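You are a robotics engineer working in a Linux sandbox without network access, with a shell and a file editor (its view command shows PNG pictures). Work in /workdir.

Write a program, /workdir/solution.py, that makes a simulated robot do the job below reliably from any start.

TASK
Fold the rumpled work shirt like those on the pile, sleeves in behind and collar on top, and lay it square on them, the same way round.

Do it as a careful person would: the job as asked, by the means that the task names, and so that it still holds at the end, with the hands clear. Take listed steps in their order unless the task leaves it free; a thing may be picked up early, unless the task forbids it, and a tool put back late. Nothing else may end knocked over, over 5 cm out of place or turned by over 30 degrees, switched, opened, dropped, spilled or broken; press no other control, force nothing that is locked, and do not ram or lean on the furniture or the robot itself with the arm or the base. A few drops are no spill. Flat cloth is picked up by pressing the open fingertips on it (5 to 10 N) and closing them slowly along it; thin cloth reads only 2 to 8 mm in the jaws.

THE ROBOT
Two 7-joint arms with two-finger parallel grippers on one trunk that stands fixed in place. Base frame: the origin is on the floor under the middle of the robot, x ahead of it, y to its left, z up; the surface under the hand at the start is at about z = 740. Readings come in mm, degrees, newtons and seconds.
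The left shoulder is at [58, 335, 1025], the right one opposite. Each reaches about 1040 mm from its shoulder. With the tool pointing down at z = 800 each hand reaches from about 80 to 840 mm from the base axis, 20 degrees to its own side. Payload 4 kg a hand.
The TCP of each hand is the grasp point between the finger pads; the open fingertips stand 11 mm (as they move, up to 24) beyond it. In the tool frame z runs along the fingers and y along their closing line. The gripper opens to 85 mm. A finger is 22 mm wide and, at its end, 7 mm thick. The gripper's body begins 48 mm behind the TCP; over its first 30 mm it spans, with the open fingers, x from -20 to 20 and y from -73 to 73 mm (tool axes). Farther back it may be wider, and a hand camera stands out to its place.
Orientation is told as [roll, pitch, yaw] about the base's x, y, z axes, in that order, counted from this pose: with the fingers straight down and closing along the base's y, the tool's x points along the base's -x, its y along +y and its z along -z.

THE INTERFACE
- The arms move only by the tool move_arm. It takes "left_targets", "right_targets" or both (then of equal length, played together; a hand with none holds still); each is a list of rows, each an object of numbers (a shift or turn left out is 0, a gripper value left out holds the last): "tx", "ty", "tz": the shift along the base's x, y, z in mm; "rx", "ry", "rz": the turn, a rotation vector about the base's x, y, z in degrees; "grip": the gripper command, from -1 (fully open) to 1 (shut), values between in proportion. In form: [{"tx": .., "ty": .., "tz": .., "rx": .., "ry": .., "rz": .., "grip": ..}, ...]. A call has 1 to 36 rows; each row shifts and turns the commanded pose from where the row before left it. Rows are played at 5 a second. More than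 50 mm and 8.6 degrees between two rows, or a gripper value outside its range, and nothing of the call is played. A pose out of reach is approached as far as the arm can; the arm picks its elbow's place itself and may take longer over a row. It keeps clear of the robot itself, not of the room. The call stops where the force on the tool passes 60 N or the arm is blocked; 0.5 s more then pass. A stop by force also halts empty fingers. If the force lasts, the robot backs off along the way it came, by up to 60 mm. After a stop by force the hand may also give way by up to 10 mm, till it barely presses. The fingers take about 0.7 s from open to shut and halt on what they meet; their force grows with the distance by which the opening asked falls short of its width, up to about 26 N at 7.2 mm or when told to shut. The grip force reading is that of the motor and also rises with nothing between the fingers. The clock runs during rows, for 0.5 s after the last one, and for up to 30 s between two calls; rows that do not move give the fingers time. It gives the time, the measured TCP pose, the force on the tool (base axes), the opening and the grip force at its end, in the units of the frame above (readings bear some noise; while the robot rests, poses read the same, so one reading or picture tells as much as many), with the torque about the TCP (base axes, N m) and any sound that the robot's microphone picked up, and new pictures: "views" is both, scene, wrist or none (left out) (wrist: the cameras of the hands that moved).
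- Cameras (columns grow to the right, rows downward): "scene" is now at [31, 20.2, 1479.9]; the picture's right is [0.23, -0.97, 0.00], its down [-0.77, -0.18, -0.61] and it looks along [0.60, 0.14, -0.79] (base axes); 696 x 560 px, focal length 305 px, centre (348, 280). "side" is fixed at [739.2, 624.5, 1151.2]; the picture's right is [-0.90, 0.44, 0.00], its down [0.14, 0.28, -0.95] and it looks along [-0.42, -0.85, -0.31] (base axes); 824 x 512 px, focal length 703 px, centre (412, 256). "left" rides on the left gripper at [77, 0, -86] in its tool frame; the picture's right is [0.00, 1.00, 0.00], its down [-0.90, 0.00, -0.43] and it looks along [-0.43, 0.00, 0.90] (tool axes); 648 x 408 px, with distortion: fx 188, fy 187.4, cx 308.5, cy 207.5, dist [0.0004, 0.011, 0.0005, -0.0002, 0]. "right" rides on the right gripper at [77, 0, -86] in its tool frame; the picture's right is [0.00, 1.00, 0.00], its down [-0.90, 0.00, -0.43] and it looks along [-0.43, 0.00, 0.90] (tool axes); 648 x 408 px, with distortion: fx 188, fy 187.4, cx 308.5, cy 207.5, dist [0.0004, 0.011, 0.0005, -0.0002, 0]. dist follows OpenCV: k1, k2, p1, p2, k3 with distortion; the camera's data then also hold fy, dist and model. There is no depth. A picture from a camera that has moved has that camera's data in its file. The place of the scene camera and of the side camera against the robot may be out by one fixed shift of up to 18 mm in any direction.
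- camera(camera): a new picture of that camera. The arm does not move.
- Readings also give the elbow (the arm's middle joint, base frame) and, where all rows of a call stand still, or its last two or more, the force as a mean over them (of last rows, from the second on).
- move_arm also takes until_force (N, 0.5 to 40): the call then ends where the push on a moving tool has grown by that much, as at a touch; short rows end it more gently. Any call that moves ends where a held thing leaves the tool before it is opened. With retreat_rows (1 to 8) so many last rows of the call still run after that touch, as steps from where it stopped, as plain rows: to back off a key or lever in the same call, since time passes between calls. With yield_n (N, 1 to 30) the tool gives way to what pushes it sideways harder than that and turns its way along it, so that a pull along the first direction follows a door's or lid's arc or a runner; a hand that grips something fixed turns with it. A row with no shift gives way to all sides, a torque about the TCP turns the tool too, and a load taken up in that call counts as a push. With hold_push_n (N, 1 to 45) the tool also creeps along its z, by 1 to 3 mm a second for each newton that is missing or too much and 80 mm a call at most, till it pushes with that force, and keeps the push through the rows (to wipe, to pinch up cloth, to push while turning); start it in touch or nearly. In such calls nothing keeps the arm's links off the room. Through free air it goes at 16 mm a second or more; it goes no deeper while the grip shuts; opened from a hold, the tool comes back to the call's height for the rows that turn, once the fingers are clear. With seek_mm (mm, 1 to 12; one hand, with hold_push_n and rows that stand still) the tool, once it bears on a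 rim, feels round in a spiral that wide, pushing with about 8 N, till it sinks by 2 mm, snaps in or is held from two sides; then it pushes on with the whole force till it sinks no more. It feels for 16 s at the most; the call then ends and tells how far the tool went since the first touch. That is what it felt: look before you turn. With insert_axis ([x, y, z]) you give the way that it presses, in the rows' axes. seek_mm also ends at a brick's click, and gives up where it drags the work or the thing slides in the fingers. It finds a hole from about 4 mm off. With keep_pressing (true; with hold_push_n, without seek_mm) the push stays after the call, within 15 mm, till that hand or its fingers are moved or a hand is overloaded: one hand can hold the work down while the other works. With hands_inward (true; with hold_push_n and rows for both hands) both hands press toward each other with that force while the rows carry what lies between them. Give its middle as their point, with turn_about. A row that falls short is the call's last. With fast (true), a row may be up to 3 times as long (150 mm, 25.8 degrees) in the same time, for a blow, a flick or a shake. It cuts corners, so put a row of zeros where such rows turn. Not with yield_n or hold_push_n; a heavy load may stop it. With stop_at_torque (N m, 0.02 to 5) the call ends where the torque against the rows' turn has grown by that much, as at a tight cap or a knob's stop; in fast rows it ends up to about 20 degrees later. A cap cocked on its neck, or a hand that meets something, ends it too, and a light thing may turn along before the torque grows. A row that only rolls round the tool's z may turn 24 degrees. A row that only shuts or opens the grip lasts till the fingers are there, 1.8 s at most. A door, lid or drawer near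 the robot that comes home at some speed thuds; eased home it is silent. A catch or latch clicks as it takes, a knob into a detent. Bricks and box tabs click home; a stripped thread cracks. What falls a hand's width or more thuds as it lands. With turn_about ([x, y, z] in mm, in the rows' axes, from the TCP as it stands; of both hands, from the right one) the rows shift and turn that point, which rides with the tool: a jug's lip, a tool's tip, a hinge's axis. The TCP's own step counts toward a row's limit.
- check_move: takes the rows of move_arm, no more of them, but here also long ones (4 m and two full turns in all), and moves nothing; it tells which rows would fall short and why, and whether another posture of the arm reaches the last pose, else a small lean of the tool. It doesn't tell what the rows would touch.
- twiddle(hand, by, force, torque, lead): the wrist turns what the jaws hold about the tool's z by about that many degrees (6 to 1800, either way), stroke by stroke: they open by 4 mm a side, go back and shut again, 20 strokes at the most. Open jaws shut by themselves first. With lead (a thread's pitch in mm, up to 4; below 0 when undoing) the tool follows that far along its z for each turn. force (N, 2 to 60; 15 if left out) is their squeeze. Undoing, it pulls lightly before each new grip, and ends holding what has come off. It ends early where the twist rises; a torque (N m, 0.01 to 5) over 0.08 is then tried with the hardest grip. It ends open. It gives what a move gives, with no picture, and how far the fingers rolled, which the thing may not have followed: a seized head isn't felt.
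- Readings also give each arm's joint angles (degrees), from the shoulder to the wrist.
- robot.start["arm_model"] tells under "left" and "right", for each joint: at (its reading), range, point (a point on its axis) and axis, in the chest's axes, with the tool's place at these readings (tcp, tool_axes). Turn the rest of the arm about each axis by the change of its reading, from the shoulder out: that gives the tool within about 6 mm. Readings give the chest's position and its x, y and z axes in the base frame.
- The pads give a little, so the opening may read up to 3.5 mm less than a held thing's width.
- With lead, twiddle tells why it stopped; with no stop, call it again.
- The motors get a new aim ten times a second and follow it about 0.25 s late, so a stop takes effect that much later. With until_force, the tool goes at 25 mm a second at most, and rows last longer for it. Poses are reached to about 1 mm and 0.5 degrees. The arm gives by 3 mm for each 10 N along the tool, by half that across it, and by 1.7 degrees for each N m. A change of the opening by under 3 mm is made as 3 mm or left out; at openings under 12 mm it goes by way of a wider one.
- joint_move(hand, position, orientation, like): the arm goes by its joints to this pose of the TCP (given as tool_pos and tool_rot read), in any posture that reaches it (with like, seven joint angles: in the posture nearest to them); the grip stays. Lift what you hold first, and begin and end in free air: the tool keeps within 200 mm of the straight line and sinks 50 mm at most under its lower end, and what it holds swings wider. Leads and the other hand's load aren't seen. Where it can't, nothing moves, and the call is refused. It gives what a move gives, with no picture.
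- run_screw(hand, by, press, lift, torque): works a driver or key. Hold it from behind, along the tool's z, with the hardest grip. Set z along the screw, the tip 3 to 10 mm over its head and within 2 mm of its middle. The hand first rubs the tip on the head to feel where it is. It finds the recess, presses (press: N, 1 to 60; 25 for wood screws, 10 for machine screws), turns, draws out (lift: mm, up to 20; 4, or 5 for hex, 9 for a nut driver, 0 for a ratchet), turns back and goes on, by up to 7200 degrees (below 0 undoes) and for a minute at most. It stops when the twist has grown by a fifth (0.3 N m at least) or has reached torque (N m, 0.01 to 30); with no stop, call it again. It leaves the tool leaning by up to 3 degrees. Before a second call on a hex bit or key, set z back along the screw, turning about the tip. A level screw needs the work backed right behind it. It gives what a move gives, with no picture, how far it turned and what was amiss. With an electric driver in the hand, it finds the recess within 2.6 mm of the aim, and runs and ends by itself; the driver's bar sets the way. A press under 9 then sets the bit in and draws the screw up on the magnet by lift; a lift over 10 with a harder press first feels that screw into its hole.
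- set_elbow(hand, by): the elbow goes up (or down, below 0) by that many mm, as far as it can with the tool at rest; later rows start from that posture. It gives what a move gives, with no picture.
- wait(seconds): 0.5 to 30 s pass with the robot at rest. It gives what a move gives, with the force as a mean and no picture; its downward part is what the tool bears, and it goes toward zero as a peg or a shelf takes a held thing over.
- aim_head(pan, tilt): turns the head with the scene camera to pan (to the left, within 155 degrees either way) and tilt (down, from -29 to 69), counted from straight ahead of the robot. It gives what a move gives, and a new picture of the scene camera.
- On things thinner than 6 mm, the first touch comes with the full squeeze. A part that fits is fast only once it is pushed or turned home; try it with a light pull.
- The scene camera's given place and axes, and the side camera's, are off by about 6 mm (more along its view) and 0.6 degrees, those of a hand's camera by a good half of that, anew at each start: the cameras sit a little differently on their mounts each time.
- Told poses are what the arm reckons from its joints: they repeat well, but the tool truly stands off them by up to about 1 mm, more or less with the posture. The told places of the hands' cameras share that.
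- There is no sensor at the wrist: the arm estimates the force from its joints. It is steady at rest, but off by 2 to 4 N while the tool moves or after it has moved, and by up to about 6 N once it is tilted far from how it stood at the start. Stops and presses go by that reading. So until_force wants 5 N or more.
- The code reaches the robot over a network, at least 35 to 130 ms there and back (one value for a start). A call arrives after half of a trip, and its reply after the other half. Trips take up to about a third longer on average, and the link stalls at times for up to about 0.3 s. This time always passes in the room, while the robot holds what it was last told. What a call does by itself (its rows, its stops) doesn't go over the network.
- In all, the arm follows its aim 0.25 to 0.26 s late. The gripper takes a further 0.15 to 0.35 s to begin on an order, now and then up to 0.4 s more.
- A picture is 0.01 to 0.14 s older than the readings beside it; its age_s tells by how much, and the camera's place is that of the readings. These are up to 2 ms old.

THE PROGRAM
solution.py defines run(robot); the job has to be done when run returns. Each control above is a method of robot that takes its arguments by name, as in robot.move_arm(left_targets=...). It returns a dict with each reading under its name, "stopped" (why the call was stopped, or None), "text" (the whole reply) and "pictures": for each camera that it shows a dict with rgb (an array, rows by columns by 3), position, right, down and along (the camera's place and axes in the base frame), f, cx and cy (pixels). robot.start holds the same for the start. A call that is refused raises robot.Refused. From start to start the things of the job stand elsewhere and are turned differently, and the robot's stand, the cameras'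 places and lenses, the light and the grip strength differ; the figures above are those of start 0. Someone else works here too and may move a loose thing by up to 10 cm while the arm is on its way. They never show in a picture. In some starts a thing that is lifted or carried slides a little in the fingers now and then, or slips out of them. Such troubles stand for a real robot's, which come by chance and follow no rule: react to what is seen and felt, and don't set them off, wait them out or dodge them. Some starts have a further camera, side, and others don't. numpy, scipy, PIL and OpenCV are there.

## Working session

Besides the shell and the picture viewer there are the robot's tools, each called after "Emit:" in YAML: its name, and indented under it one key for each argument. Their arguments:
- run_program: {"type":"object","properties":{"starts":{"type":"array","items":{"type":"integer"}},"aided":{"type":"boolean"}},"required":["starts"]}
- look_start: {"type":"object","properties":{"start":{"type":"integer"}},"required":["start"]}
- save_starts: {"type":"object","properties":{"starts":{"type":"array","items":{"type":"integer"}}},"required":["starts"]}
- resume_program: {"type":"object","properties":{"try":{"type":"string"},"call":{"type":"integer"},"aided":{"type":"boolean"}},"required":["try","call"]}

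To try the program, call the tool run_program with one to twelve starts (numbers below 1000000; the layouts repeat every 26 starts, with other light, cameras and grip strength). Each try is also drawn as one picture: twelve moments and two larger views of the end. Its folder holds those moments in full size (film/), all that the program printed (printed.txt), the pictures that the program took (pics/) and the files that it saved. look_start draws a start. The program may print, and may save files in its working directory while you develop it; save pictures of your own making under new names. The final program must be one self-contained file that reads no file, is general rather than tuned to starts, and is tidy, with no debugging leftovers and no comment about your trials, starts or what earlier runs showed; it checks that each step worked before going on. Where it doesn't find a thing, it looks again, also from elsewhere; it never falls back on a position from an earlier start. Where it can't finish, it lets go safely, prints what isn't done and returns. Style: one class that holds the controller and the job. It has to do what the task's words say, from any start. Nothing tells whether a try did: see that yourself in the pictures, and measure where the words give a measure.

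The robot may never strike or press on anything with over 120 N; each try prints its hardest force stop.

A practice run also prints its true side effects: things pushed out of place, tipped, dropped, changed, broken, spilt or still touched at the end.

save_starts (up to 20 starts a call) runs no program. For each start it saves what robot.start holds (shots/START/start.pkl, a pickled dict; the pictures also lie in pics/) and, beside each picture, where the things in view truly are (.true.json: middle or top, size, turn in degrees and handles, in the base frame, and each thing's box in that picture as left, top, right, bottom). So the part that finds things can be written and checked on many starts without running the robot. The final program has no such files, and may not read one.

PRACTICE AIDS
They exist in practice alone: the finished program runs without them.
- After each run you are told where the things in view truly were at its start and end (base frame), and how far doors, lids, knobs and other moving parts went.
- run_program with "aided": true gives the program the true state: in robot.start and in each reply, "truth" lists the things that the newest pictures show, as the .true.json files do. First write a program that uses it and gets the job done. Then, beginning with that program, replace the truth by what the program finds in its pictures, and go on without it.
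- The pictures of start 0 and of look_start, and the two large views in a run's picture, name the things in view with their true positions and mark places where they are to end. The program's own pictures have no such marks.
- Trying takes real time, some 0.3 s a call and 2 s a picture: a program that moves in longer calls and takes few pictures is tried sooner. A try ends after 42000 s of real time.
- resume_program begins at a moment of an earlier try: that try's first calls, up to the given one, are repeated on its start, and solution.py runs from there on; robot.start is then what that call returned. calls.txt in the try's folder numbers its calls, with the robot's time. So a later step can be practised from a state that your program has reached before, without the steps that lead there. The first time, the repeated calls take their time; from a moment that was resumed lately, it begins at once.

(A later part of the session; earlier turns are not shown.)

```bash
cd /workdir; wc -l src/base.py; sed -n 1,330p src/base.py
```

```text
1222 src/base.py
"""Spread out a rumpled T-shirt, fold it like those on the pile and lay it on them."""
import re

import cv2
import numpy as np
from scipy.optimize import minimize
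from scipy.spatial.transform import Rotation

HANDS = ("left", "right")
SHOULDER = {"left": np.array([58.0, 335.0, 1025.0]), "right": np.array([58.0, -335.0, 1025.0])}
UPPER_ARM, FOREARM, WRIST_TO_TIPS, TCP_TO_TIPS, CAMERA_OUT = 421.0, 314.0, 332.0, 22.0, 77.0
TABLE, TABLE_DEPTH, PILE_TOP = 740.0, 720.0, 779.0
UP = np.array([0.0, 0.0, 1.0])
LEANS = np.radians(np.arange(-40, 121))

# Top view of the table: rows run toward the robot, columns to its right.
CELL, X_MAX, Y_MAX = 2.0, 1140.0, 1100.0
MAP_X, MAP_Y = np.meshgrid(np.arange(X_MAX, 100, -CELL), np.arange(Y_MAX, -Y_MAX, -CELL), indexing="ij")

# Half outlines in mm (across, toward the collar): the shirt from its hem, a folded one from its middle.
SHIRT = np.array([(0, 0), (240, 0), (240, 400), (292, 395), (365, 525), (207, 600), (88, 645), (75, 660),
                  (40, 644), (0, 640)], float)
FOLDED = np.array([(0, -179), (115, -176), (134, -165), (138, 140), (88, 165), (75, 180), (40, 166), (0, 163)], float)
FOLD, FOLDED_LENGTH = 140.0, 376.0  # half the width of a folded shirt, and its length
GROWTH = 17.0  # a folded shirt gets this much longer by being hung from its fold
PRINT = np.array([0.0, 4.0])  # where the print lies on a folded shirt
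TOLERANCE = 25.0
SHOULDER_HOLD = np.array([262.0, 574.0])  # where the sleeve's upper edge is in line with the side seam
HEAP_PINCH = {"width": 56.0, "scoop": 8.0, "descent": (170, 80, 50, 25, 10)}
RIGHT, LEFT, NEAR, NEAR_RIGHT = 1e5 * np.array([(-0.2, -1), (-0.2, 1), (-1, 0.4), (-0.7, -1)])  # points far off that way
ATTEMPTS, MOST_LAYS = 4, 24

BLUE = 0.33  # cloth is at least this much bluer than the table
ONE_LAYER, TWO_LAYERS, ALL_LAYERS = 1.1, 2.0, 5.0  # the least that the jaws read with so much cloth in them
NEAREST_HANG = 240.0  # hanging cloth stays this far ahead of the robot's middle


class Setback(Exception):
    """A step did not work out."""


class Slip(Setback):
    """A hand that should hold cloth is empty."""


def unit(v):
    return np.asarray(v, float) / (np.linalg.norm(v) + 1e-9)


def heading(v):
    return float(np.degrees(np.arctan2(v[1], v[0])))


def toward(degrees):
    return np.array([np.cos(np.radians(degrees)), np.sin(np.radians(degrees))])


def wrap(degrees, period=360.0):
    return (degrees + period / 2) % period - period / 2


def above(xy, height):
    return np.array([xy[0], xy[1], TABLE + height])


def whole(half):
    """The closed outline that has this right half."""
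    return np.vstack([half, half[-2::-1] * [-1, 1]])


def sample(line, step=10.0):
    """Evenly spaced points of a counter-clockwise line, and their outward normals."""
    points, normals = [], []
    for a, b in zip(line[:-1], line[1:]):
        count = max(1, int(round(np.linalg.norm(b - a) / step)))
        points += [a + (b - a) * (i + 0.5) / count for i in range(count)]
        normals += [unit([b[1] - a[1], a[0] - b[0]])] * count
    return np.array(points), np.array(normals)


def to_cell(xy):
    xy = np.asarray(xy, float)
    return np.stack([Y_MAX - xy[..., 1], X_MAX - xy[..., 0]], -1) / CELL


def to_xy(cell):
    cell = np.asarray(cell, float)
    return np.stack([X_MAX - cell[..., 1] * CELL, Y_MAX - cell[..., 0] * CELL], -1)


def region(polygon, grow=0.0):
    """The map cells inside a polygon, or within `grow` mm of it."""
    mask = np.zeros(MAP_X.shape, np.uint8)
    corners = [np.round(to_cell(polygon)).astype(np.int32)]
    cv2.fillPoly(mask, corners, 1)
    if grow:
        cv2.polylines(mask, corners, True, 1, int(2 * grow / CELL))
    return mask > 0


def outlines(mask, least_area):
    """The outer outlines of a mask's patches in the base frame, largest first."""
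    mask = cv2.morphologyEx(mask.astype(np.uint8), cv2.MORPH_OPEN, np.ones((3, 3), np.uint8))
    found = cv2.findContours(mask, cv2.RETR_EXTERNAL, cv2.CHAIN_APPROX_NONE)[0]
    found = sorted(found, key=cv2.contourArea, reverse=True)
    return [to_xy(c[:, 0]) for c in found if cv2.contourArea(c) * CELL ** 2 >= least_area]


def centre(outline):
    moments = cv2.moments(np.float32(outline))
    return np.array([moments["m10"], moments["m01"]]) / moments["m00"]


def depth_map(outline):
    """For each map cell, how far it lies inside the outline (negative outside)."""
    inside = region(outline).astype(np.uint8)
    return CELL * (cv2.distanceTransform(inside, cv2.DIST_L2, 5) - cv2.distanceTransform(1 - inside, cv2.DIST_L2, 5))


def lookup(image, xy):
    cells = to_cell(xy).astype(np.float32).reshape(-1, np.shape(xy)[-2], 2)
    values = cv2.remap(image, cells, None, cv2.INTER_LINEAR, borderMode=cv2.BORDER_REPLICATE)
    return values.reshape(np.shape(xy)[:-1])


def place(pose, points):
    """Pattern points on the table; a pose is (x, y, heading of the collar)."""
    along = toward(pose[2])
    return np.asarray(pose[:2]) + np.asarray(points, float) @ np.array([[along[1], -along[0]], along])


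def unplace(pose, points):
    along = toward(pose[2])
    return (np.asarray(points, float) - pose[:2]) @ np.array([[along[1], -along[0]], along]).T


def misfit(depth, inner, outer, cap):
    """How badly points 6 mm inside and outside a pattern's edge agree with a depth map."""
    error = (np.abs(lookup(depth, inner) - 6) + np.abs(lookup(depth, outer) + 6)) / 2
    return np.minimum(error, cap).mean(-1)


def refine(depth, edge, pose, cap=15.0):
    """The pose near the given one at which a pattern's edge fits best, and its misfit."""
    inner, outer = edge[0] - 6 * edge[1], edge[0] + 6 * edge[1]
    middle = edge[0].mean(0)
    start = np.append(place(pose, middle), pose[2])
    best = minimize(lambda p: misfit(depth, place(p, inner - middle), place(p, outer - middle), cap), start,
                    method="Nelder-Mead", options={"initial_simplex": start + np.vstack([np.zeros(3), np.diag([8, 8, 3])]),
                                                   "xatol": 0.2, "fatol": 0.01})
    return np.append(place(best.x, -middle), best.x[2]), float(best.fun)


def search(depth, outline, edge, anchor, headings):
    """The best pose of a pattern's edge with its anchor point somewhere on the outline."""
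    spots = outline[::5, None]
    tried = []
    for angle in headings:
        inner, outer = (place((0, 0, angle), edge[0] + side * edge[1] - anchor) for side in (-6, 6))
        cost = misfit(depth, spots + inner, spots + outer, 80.0)
        tried.append((cost.min(), angle, spots[cost.argmin(), 0] - place((0, 0, angle), anchor)))
    tried.sort(key=lambda entry: entry[0])
    return min((refine(depth, edge, (*origin, angle), 80.0) for _, angle, origin in tried[:4]), key=lambda fit: fit[1])


def project(picture, points):
    """Pixel places of base-frame points, and whether each lies well in front of the camera."""
    rays = (points - picture["position"]).astype(np.float32)
    ahead = rays @ np.float32(picture["along"])
    seen = ahead > 0.45 * np.linalg.norm(rays, axis=-1)
    ahead = np.maximum(ahead, 1.0)
    x, y = rays @ np.float32(picture["right"]) / ahead, rays @ np.float32(picture["down"]) / ahead
    x, y = np.clip(x, -3, 3), np.clip(y, -3, 3)
    k1, k2, p1, p2, k3 = picture.get("dist", np.zeros(5))
    r2 = x * x + y * y
    radial = 1 + r2 * (k1 + r2 * (k2 + r2 * k3))
    u = picture["cx"] + picture["f"] * (x * radial + 2 * p1 * x * y + p2 * (r2 + 2 * x * x))
    v = picture["cy"] + picture.get("fy", picture["f"]) * (y * radial + p1 * (r2 + 2 * y * y) + 2 * p2 * x * y)
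    return u.astype(np.float32), v.astype(np.float32), seen


def table_tint(tints):
    """The typical value among those near to grey, which is the table in this camera's colour cast."""
    tint = 0.05
    for reach in (0.3, 0.2):
        near = tints[np.abs(tints - tint) < reach]
        tint = np.median(near) if len(near) else tint
    return tint


def top_view(pictures, height):
    """Hand-camera pictures merged on a level plane: colours, and how much bluer than the table they are."""
    points = np.dstack([MAP_X, MAP_Y, np.full_like(MAP_X, height)])
    total = np.zeros(MAP_X.shape + (4,), np.float32)
    weights = np.full(MAP_X.shape, 1e-12, np.float32)
    for picture in pictures:
        u, v, seen = project(picture, points)
        clear_rows = picture["cy"] + 0.13 * picture["f"]  # the gripper fills the rows below
        margin = np.minimum(np.minimum(u, picture["rgb"].shape[1] - 1 - u), np.minimum(v, clear_rows - v))
        nearness = 2e5 / ((points - picture["position"]) ** 2).sum(-1)
        weight = (np.clip(margin / 15, 0, 1) * seen * nearness ** 4).astype(np.float32)
        smooth = cv2.GaussianBlur(picture["rgb"].astype(np.float32), (0, 0), 0.7)
        colours = cv2.remap(smooth, u, v, cv2.INTER_LINEAR)
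        blue = np.log((colours[..., 2] + 6) / (colours[..., 0] + 6))
        blue -= table_tint(blue[(weight > 0.004) & (MAP_X > 380) & (MAP_X < 900)])
        total += weight[..., None] * np.dstack([colours, blue])
        weights += weight
    total /= weights[..., None]
    return total[..., :3], total[..., 3]


def least_lean(hand, tip, outward, duck=0.0, cant=0.0):
    """The least lean of the fingers toward `outward` (degrees) with which the arm reaches `tip`, or None.

    With `duck` (up to 1) the hand leans more, which keeps its wrist from under the other arm; `cant` adds so many degrees.
    """
    wanted = cant + duck * np.clip((np.linalg.norm((tip - SHOULDER[hand])[:2]) - 400) / 10, 0, 40)
    leans = LEANS[np.argsort(np.abs(LEANS - np.radians(wanted)), kind="stable")]
    fingers = np.column_stack([np.outer(np.sin(leans), outward), -np.cos(leans)])
    wrist = tip - WRIST_TO_TIPS * fingers - SHOULDER[hand]
    reach = np.linalg.norm(wrist, axis=1)
    level = np.copysign(np.hypot(wrist[:, 0], wrist[:, 1]) + 1e-6, wrist[:, :2] @ (tip - SHOULDER[hand])[:2])
    bend = np.arccos(np.clip((reach ** 2 + FOREARM ** 2 - UPPER_ARM ** 2) / (2 * reach * FOREARM), -1, 1))
    rise = np.arctan2(wrist[:, 2], level) - bend
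    forearm = np.column_stack([wrist[:, :2] * (np.cos(rise) / level)[:, None], np.sin(rise)])
    fits = (reach < 718) & (reach > 275) & ((forearm * fingers).sum(1) > -0.25) & (rise - leans > -1.24)
    return float(np.degrees(leans[fits.argmax()])) if fits.any() else None


def leaning(outward, degrees):
    return Rotation.from_rotvec(np.array([outward[1], -outward[0], 0.0]) * degrees, degrees=True)


def attitude(hand, tip, yaw, duck=0.0, cant=0.0):
    """The hand's orientation at `tip`: turned by `yaw`, and as upright as its reach allows."""
    offset = tip - SHOULDER[hand]
    outward = unit(offset[:2])
    lean = least_lean(hand, tip, outward, duck, cant)
    if lean is None:
        lean = np.degrees(np.arctan2(np.linalg.norm(offset[:2]), -offset[2]))
    return leaning(outward, lean) * Rotation.from_euler("z", yaw, degrees=True)


def reaching(hand, tip, orientation):
    """The orientation, leaned outward as far as it takes for the arm to reach `tip`."""
    offset = tip - SHOULDER[hand]
    leaned = (leaning(unit(offset[:2]), lean) * orientation for lean in range(60))
    return next((turn for turn in leaned if np.linalg.norm(offset + WRIST_TO_TIPS * turn.apply(UP)) < 722), orientation)


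def yaw_for(hand, xy, closing):
    """Of the two yaws that close the fingers along `closing`, the one with the camera on the outer side."""
    neutral = heading(np.asarray(xy[:2]) - SHOULDER[hand][:2]) + 180
    return neutral + wrap(closing - 90 - neutral, 180)


def camera_gap(pose, other):
    """From the camera of the hand at one (fingertip point, orientation, grip) to the axis of the other hand."""
    camera = pose[0] + pose[1].apply([-CAMERA_OUT, 0, 110])
    return np.linalg.norm(np.cross(camera - other[0], other[1].apply(UP)))


def opening(width):
    return float(np.clip(1 - width / 42.5, -1, 1))


def retraction(width):
    """How far the fingertips stand back from the fingertip point at this opening."""
    return 55.15 - np.sqrt(57.15 ** 2 - (width / 2 - 5.5) ** 2)


class View:
    """The shirt as seen from above."""

    def __init__(self, colours, blue, outline):
        self.colours, self.blue, self.outline = colours, blue, outline
        self.depth = depth_map(outline)

    def nearest(self, xy):
        return self.outline[np.linalg.norm(self.outline - xy, axis=1).argmin()]

    def farthest(self, direction):
        return self.outline[(self.outline @ direction).argmax()]

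    def normal(self, xy):
        """The way out of the cloth at a point of the outline."""
        ring = np.array([toward(angle) for angle in range(0, 360, 10)])
        return -unit((np.clip(lookup(self.depth, xy + 35 * ring), -4, 4)[:, None] * ring).sum(0))

    def rim(self, xy, give=35.0, inset=13.0):
        """Where and how to pinch the rim nearest to a point: (place, closing heading, its leeway)."""
        point = self.nearest(xy)
        normal = self.normal(point)
        return point - inset * normal, heading(normal), give

    def follow(self, before, pose, guess):
        """The new pose of what lay at `pose` in an earlier view, by its outline."""
        return refine(self.depth, sample(unplace(pose, before.outline[::8])), guess)[0]

    def lettering(self):
        """The places of the white print on the chest."""
        inside = self.depth > 10
        if not inside.any():
            return np.zeros((0, 2))
        red = self.colours[..., 0]
        white = inside & (red > 1.55 * np.median(red[inside])) & (self.blue < 0.6 * np.median(self.blue[inside]))
        return np.column_stack([MAP_X[white], MAP_Y[white]])

    def face_up(self, pose):
        return (np.linalg.norm(self.lettering() - place(pose, (0, 470)), axis=1) < 130).sum() > 40

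    def side(self, sign):
        """Pose and misfit of the shirt's side seam, sleeve and shoulder: +1 right of the collar, -1 left of it."""
        points, normals = sample(np.vstack([(210, 0), SHIRT[1:]]))
        return search(self.depth, self.outline, (points * [sign, 1], normals * [sign, 1]),
                      np.array([240.0 * sign, 300.0]), range(0, 360, 6))

    def bare_hem(self):
        """Pose and misfit of the hem with the side seam that leads from its left corner away from the robot."""
        edge = sample(np.array([(-240, 280), (-240, 0), (230, 0)], float))
        pose, cost = search(self.depth, self.outline, edge, np.array([-240.0, 0.0]), range(-24, 85, 6))
        return pose, cost if self.edges(pose, 30)[1] < 280 else np.inf

    def frame(self, guess, left=120.0):
        """Pose on the line from the hem's middle to the collar, hem corners, neck, and the collar's misfit.

        The shoulder line is matched for `left` mm to the left of the collar's middle.
        """
        points, normals = sample(whole(SHIRT), 6.0)
        top = (points[:, 1] > 500) & (points[:, 0] > -left) & (points[:, 0] < 120)
```

View /workdir/view/h.png

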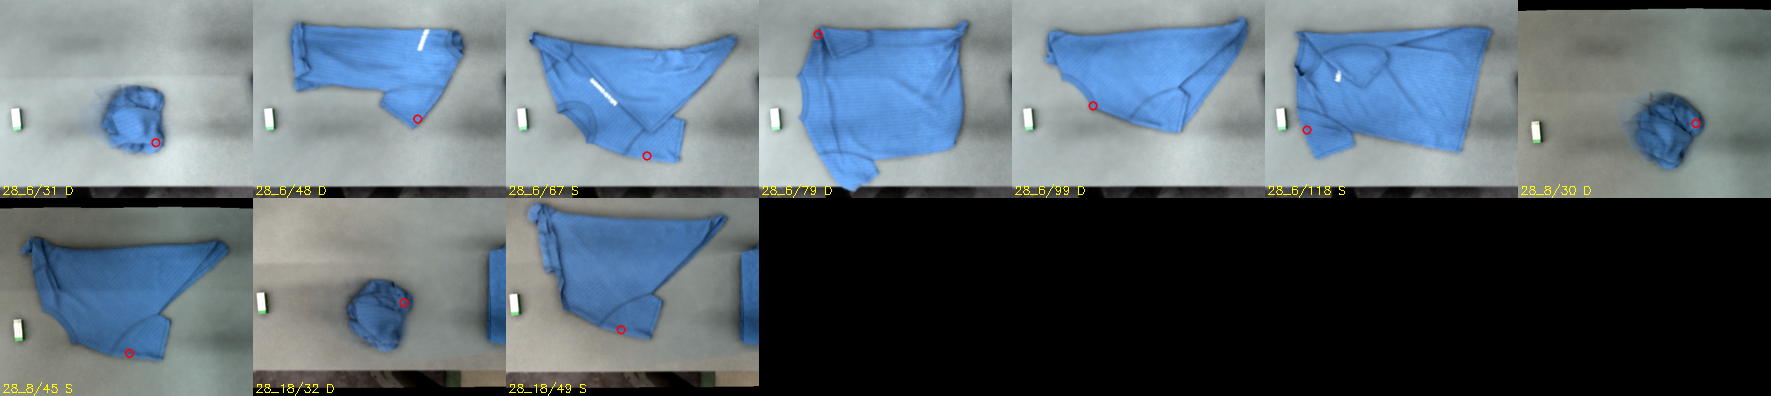

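```bash
cd /workdir; sed -n 330,640p src/base.py
```

```text
        top = (points[:, 1] > 500) & (points[:, 0] > -left) & (points[:, 0] < 120)
        collar, cost = min((refine(self.depth, (points[top], normals[top]), np.append(place(guess, shift), guess[2]))
                            for shift in ((0, 0), (-25, 0), (25, 0), (0, -25))), key=lambda fit: fit[1])
        corners = {sign: self.farthest(place((0, 0, guess[2]), (sign, -1.3))) for sign in (1, -1)}
        hem, neck = (corners[1] + corners[-1]) / 2, place(collar, SHIRT[-1])
        return np.append(hem, heading(neck - hem)), corners, np.append(neck, collar[2]), cost

    def hem_corner(self, pose, sign):
        expected = place(pose, (240 * sign, 0))
        near = self.outline[np.linalg.norm(self.outline - expected, axis=1) < 110]
        return near[(near @ place((0, 0, pose[2]), (0.7 * sign, -1))).argmax()] if len(near) else self.nearest(expected)

    def package(self, guess):
        """The pose of the folded shirt: in the middle of its fold, heading between its sides."""
        fold = self.ends(guess, 0)[0]
        middles = [place(guess, (self.edges(guess, fold + along).mean(), fold + along)) for along in range(40, 261, 20)]
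        direction = np.polyfit(np.arange(len(middles)), middles, 1)[0]
        pose = np.append(np.mean(middles, axis=0), heading(direction))
        return np.append(place(pose, (0, np.mean([self.ends(pose, across)[0] for across in (-90, 0, 90)]))), pose[2])

    def length(self, pose):
        """From the fold of the folded shirt to the tips of its collar."""
        return max(self.ends(pose, across)[1] for across in range(-90, 91, 15))

    def edges(self, pose, along):
        """The outline's left and right end, across the shirt, at this distance from the hem."""
        points = unplace(pose, self.outline)
        across = points[np.abs(points[:, 1] - along) < 6, 0]
        return np.array([across.min(), across.max()]) if len(across) else np.zeros(2)

    def excess(self, pose, sign):
        """How far the fold of the right (+1) or left (-1) side lies outside its place, at the shoulder and the hem."""
        edges = np.array([[self.edges(pose, along) for along in stations] for stations in ((400, 460, 520), (60, 130, 200))])
        return sign * edges[..., int(sign > 0)].mean(1) - FOLD

    def ends(self, pose, across):
        """The outline's lower and upper end, along the shirt, at this distance from its middle line."""
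        points = unplace(pose, self.outline)
        along = points[np.abs(points[:, 0] - across) < 6, 1]
        return np.array([along.min(), along.max()]) if len(along) else np.zeros(2)

    def creases(self, pose, across, along):
        """The share of a panel of the shirt that shows the dark lines of creases."""
        panel = region(place(pose, [(across[i], along[j]) for i, j in ((0, 0), (1, 0), (1, 1), (0, 1))]))
        shade = cv2.GaussianBlur(np.log(self.colours[..., 2] + 6), (0, 0), 1.5)
        dark = cv2.morphologyEx(shade, cv2.MORPH_BLACKHAT, np.ones((11, 11), np.uint8)) > 0.07
        return float(dark[panel & (self.depth > 12)].sum() / panel.sum())


class ShirtFolder:
    def __init__(self, robot):
        self.robot = robot
        self.state = dict(robot.start)
        self.yaw = {hand: 180.0 for hand in HANDS}
        self.duck = {hand: 0.0 for hand in HANDS}
        self.cant = {hand: 0.0 for hand in HANDS}
        self.holding = set()
        self.edge = 230.0
        self.middle, self.room, self.left_end = 0.0, 760.0, 380.0
        self.pile = self.pile_home = None
        self.lays, self.on_pile, self.strict = 0, False, True
        self.turn_back = np.array([163.0, 157.0])  # how far shoulder and hem go back for the far fold
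        self.turn_over = np.array([360.0, 316.0])  # added to the place of each hold, where it lands in the near fold
        self.bias = {hand: np.zeros(3) for hand in HANDS}

    # ---- moving ----

    def call(self, control, **arguments):
        reply = getattr(self.robot, control)(**arguments)
        self.state.update(reply)
        for hand, picture in (reply.get("pictures") or {}).items():
            if hand in HANDS:
                picture["position"] = picture["position"] - self.orientation(hand).apply(self.bias[hand])
        return reply

    def orientation(self, hand):
        return Rotation.from_euler("xyz", self.state[hand + "_tool_rot"], degrees=True)

    def tip(self, hand):
        return np.array(self.state[hand + "_tool_pos"]) - TCP_TO_TIPS * self.orientation(hand).apply(UP)

    def swivel(self, hand):
        """By how many degrees the elbow stands turned from its highest place; positive is away from the other arm."""
        wrist = self.tip(hand) + WRIST_TO_TIPS * self.orientation(hand).apply(UP) - SHOULDER[hand]
        elbow = self.state[hand + "_elbow"] - SHOULDER[hand]
        sideways = unit(np.cross(UP, wrist))
        turn = np.degrees(np.arctan2(elbow @ sideways, elbow @ np.cross(unit(wrist), sideways)))
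        return float(turn if hand == "left" else -turn)

    def play(self, poses, fast=False, views="none", resumed=0):
        """Take the hands through equally long lists of (fingertip point, orientation, grip or None)."""
        most_mm, most_degrees = (100.0, 20.0) if fast else (49.5, 8.5)
        steps, stages, aims = {hand: [] for hand in poses}, [], []
        last = {hand: (np.array(self.state[hand + "_tool_pos"]), self.orientation(hand)) for hand in poses}
        for number, stage in enumerate(zip(*poses.values())):
            changes = {}
            for hand, (tip, orientation, grip) in zip(poses, stage):
                orientation = reaching(hand, tip, orientation)
                tcp = tip + TCP_TO_TIPS * orientation.apply(UP)
                changes[hand] = (tcp - last[hand][0], (orientation * last[hand][1].inv()).as_rotvec(degrees=True), grip)
                last[hand] = (tcp, orientation)
            count = 1 + int(max(max(np.linalg.norm(shift) / most_mm, np.linalg.norm(turn) / most_degrees)
                                for shift, turn, _ in changes.values()))
            stages += [number] * count
            aims += [[last[hand][0] - changes[hand][0] * left / count for hand in poses] for left in range(count)[::-1]]
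            for hand, (shift, turn, grip) in changes.items():
                row = dict(zip(("tx", "ty", "tz", "rx", "ry", "rz"), (np.append(shift, turn) / count).tolist()))
                steps[hand] += [row if grip is None else dict(row, grip=grip)] * count
        for first in range(0, len(stages), 36):
            reply = self.call("move_arm", fast=fast, views=views if first + 36 >= len(stages) else "none",
                              **{hand + "_targets": rows[first:first + 36] for hand, rows in steps.items()})
            slip = re.search(r"row (\d+).*left the tool", reply["stopped"] or "")
            if slip and self.hold() < ONE_LAYER:
                raise Slip("the cloth slipped out of the fingers")
            if reply["stopped"] and not slip:
                raise Setback(f"the arms were stopped ({reply['stopped']})")
            cut = slip or re.search(r"out of reach.*?row (\d+)", reply["text"])
            played = min(first + (int(cut.group(1)) if cut else 36), len(stages))
            missed = np.linalg.norm(np.array([self.state[hand + "_tool_pos"] for hand in poses]) - aims[played - 1], axis=1)
            if resumed > 5 or missed.max() > 25 and not slip:
                raise Setback("a hand fell short")
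            if slip or cut and played < len(stages):
                rest = {hand: way[stages[played - bool(slip)]:] for hand, way in poses.items()}
                return self.play(rest, fast, views, resumed + 1)
        return reply

    def glide(self, ways, step=46.0, ease=2, yaws=None, straighten=0.0, views="none"):
        """Move the fingertips together along polylines, starting and ending gently; `straighten` takes off that share of lean."""
        lines = {hand: np.vstack([self.tip(hand), way]) for hand, way in ways.items()}
        turns = {hand: (yaws or {}).get(hand, self.yaw[hand]) - self.yaw[hand] for hand in ways}
        legs = np.max([np.linalg.norm(np.diff(line, axis=0), axis=1) for line in lines.values()], axis=0)
        marks = np.append(0, np.cumsum(legs + 1e-6))
        count = ease + 1 + int(max(marks[-1] / step, max(map(abs, turns.values())) / (step / 7)))
        pace = np.minimum(ease + 1, np.minimum(np.arange(1, count + 1), np.arange(count, 0, -1)))
        poses = {}
        for hand, line in lines.items():
            poses[hand] = []
            for done in np.cumsum(pace) / pace.sum():
                tip = np.array([np.interp(done * marks[-1], marks, line[:, axis]) for axis in range(3)])
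                duck, cant = (lean[hand] * (1 - done * straighten) for lean in (self.duck, self.cant))
                poses[hand].append((tip, attitude(hand, tip, self.yaw[hand] + done * turns[hand], duck, cant), None))
            self.yaw[hand] += turns[hand]
            self.duck[hand], self.cant[hand] = duck, cant
        return self.play(poses, fast=step > 48, views=views)

    def home(self):
        """Bring both arms into their working posture, first the one that is in the other's way."""
        for hand in HANDS if self.tip("left")[1] + self.tip("right")[1] < 200 else HANDS[::-1]:
            side = np.sign(SHOULDER[hand][1])
            self.duck[hand] = self.cant[hand] = 0.0
            try:
                self.call("joint_move", hand=hand, position=[480, 290 * side, 1100], orientation=[0, 0, 180],
                          like=[6, 20, 0, 75, 0, 85, -6 * side])
                self.yaw[hand] = 180.0
            except self.robot.Refused:
                self.glide({hand: [[480, 290 * side, 1100 - TCP_TO_TIPS]]}, step=70, ease=1, yaws={hand: 180.0})

    def park(self, hand, y):
        """Take an idle hand at least as far to its own side as `y`."""
        tip = self.tip(hand)
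        if (y - tip[1]) * SHOULDER[hand][1] > 0:
            self.glide({hand: [[440, y, 1075]]}, step=90, ease=1, yaws={hand: 180.0})

    def raise_elbows(self, hands=HANDS):
        """Turning the wrists makes the elbows wander; put them back on top."""
        for hand in hands:
            if abs(self.swivel(hand)) > 9:
                self.call("set_elbow", hand=hand, by=300)

    # ---- seeing ----

    def scan(self, columns):
        """Hand-camera pictures of the table's whole depth; `columns` gives the y of each hand that looks."""
        rows = [(self.edge + 150, 0.0), (min(self.edge + 420, 640.0), max(0.0, (self.edge - 200) / 9))]
        if np.mean([self.tip(hand)[0] for hand in columns]) > self.edge + 300:
            rows.reverse()
        pictures = []
        for x, lean in rows:
            poses = {}
            for hand, y in columns.items():
                tip = np.array([x + 5 * lean, y, 1075.0])
                upright = attitude(hand, tip, 180.0)
                tilted = leaning((1, 0), lean) * Rotation.from_euler("z", 180, degrees=True)
                poses[hand] = [(tip, tilted if lean and (least_lean(hand, tip, (1, 0)) or 0) < lean else upright, -1.0)]
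                self.yaw[hand] = 180.0
            reply = self.play(poses, fast=True, views="wrist")
            pictures += [reply["pictures"][hand] for hand in columns]
        self.raise_elbows()
        return pictures

    def find_workspace(self):
        """Find the table's edge, the pile, and the free stretch of table between it and the other things."""
        for columns in ({"left": 290, "right": -290}, {"left": 450, "right": -150}):
            pictures = self.scan(columns)
            blue = top_view(pictures, PILE_TOP - 7)[1]
            fits = [self.fit_pile(outline) for outline in outlines(blue > BLUE, 50000)]
            if fits and min(cost for _, cost in fits) < 14:
                break
        else:
            raise Setback("the pile was not found")
        self.pile = min(fits, key=lambda fit: fit[1])[0]
        colours, blue = top_view(pictures, TABLE + 4)
        rows, columns = (MAP_X[:, 0] < 430) & (MAP_X[:, 0] > 170), np.abs(MAP_Y[0]) < 350
        band, bare = colours[rows][:, columns], (blue[rows][:20, columns] < 0.2).all(0)
        change = np.median(np.abs(band / (np.median(band[:20], axis=0) + 1) - 1).max(-1)[:, bare], axis=1)
        self.edge = float(MAP_X[rows, 0][np.argmax(change > 0.22)]) if change.max() > 0.22 else 200.0
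        grey = colours.mean(-1)
        other = (grey > 1.3 * cv2.medianBlur(np.minimum(grey, 255).astype(np.uint8), 91)) | (blue < -0.35)
        other &= (MAP_X > self.edge + 30) & (MAP_X < self.edge + 450) & (cv2.erode(grey, np.ones((25, 25))) > 5)
        for outline in outlines(blue > 0.25, 15000):
            other &= ~region(outline, 25)
        self.locate_pile()
        right = self.pile_edge() + 8
        self.left_end = min([y for y in (o[:, 1].min() for o in outlines(other, 400)) if y > right + 300], default=right + 780)
        self.measure_room()

    def measure_room(self):
        left, right = self.left_end, self.pile_edge() + 8
        self.room = left - right
        self.middle = float(np.clip(100, min(right + 380, (left + right) / 2), max(left - 380, (left + right) / 2)))

    def watch_pile(self, pictures):
        """Notice if someone has moved the pile."""
        near = region(place(self.pile, whole(FOLDED)), 150)
        for outline in outlines((top_view(pictures, PILE_TOP - 6)[1] > BLUE) & near, 70000):
            pose, cost = self.fit_pile(outline)
            self.note("watch", off=pose - self.pile, cost=cost)
            if cost < 6 and np.linalg.norm(pose[:2] - self.pile[:2]) > 35:
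                self.pile = pose
                self.measure_room()

    def calibrate(self, hand, xy, height):
        """Find how far a hand's camera sees things off their place: look at the cloth at `xy` twice, half a turn apart."""
        target = np.append(xy, height)
        outward = unit((target - SHOULDER[hand])[:2])
        neutral = heading(outward) + 180
        for lean in range(0, 50, 5):
            tilt = leaning(outward, lean)
            needed = least_lean(hand, target + tilt.apply([0, 0, 330]) + np.append(20 * outward, 0), outward)
            if needed is not None and needed <= lean:
                break
        self.glide({hand: [target + tilt.apply([0, 0, 330])]}, step=90, ease=1, yaws={hand: neutral})
        seen = []
        for yaw in (neutral - 90, neutral, neutral + 90, neutral):
            turn = tilt * Rotation.from_euler("z", yaw, degrees=True)
            tip = target + turn.apply([CAMERA_OUT * (yaw != neutral), 0, 330])
            reply = self.play({hand: [(tip, turn, -1.0)]}, fast=True, views="none" if yaw == neutral else "wrist")
            self.raise_elbows([hand])
            if yaw != neutral:
                near = np.hypot(MAP_X - xy[0], MAP_Y - xy[1]) < 260
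                patches = outlines((top_view([reply["pictures"][hand]], height)[1] > BLUE) & near, 8000)
                seen += [(centre(patch), turn) for patch in patches[:1]]
        if len(seen) == 2 and np.linalg.norm(seen[0][0] - seen[1][0]) < 30:
            self.bias[hand] += seen[0][1].inv().apply(np.append(seen[0][0] - seen[1][0], 0) / 2) * [1, 1, 0]
        self.note("bias " + hand, bias=self.bias[hand], lean=lean)

    @staticmethod
    def fit_pile(outline):
        depth = depth_map(outline)
        return min((refine(depth, sample(whole(FOLDED)), (*outline.mean(0), angle), 30.0) for angle in (-20, 0, 20)),
                   key=lambda fit: fit[1])

    def pile_edge(self):
        """The y of the pile's leftmost point."""
        return place(self.pile, whole(FOLDED))[:, 1].max()

    def view_pile(self, height):
        """The pile, with whatever cloth touches it, seen from straight above."""
        self.park("left", self.pile[1] + 560)
        for shift in (0, 100, -100):
            colours, blue = top_view(self.scan({"right": max(self.pile[1] + shift, -640.0)}), height)
            patches = outlines((blue > BLUE) & region(place(self.pile, whole(FOLDED)), 220), 50000)
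            if patches:
                return View(colours, blue, min(patches, key=lambda patch: np.linalg.norm(centre(patch) - self.pile[:2])))
        raise Setback("the pile was not found again")

    def locate_pile(self):
        """Measure the bare pile; returns its view."""
        for _ in range(3):
            view, before = self.view_pile(PILE_TOP - 6), self.pile
            self.pile = self.fit_pile(view.outline)[0]
            if np.linalg.norm(self.pile[:2] - before[:2]) < 80:
                break
        return view

    def survey(self, height=4.0):
        """Look for the shirt on the free part of the table, then more widely."""
        for spread in (210, 340):
            columns = {"left": min(self.middle + spread, 720.0), "right": self.middle - spread}
            pictures = self.scan(columns)
            self.watch_pile(pictures)
            view = self.shirt_in(*top_view(pictures, TABLE + height))
            if view:
                return view
        raise Setback("the shirt was not found")

    def shirt_in(self, colours, blue):
        """The view of the largest patch of cloth beside the pile, or None."""
        pile = np.vstack([place(self.pile, whole(FOLDED)) + shift for shift in ((0, 6), (30, -70), (-30, -70))])
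        cloth = (blue > BLUE) & ~region(cv2.convexHull(np.float32(pile))[:, 0], 12) & (MAP_X > self.edge - 90)
        patches = outlines(cloth, 8000)
        return View(colours, blue, patches[0]) if patches else None

    # ---- handling cloth ----

    def pinch_pose(self, hand, xy, normal, give, floor=0.0, scoop=0.0, hover=105.0):
        """Fingertip point, orientation, yaw and awkwardness of a pinch with both fingertips on the table."""
        options, duck, cant = [], self.duck[hand], self.cant[hand]
        for closing in normal + np.linspace(-give, give, 9):
            outward = toward(closing + 90)
            radial = outward @ unit(xy - SHOULDER[hand][:2])
```

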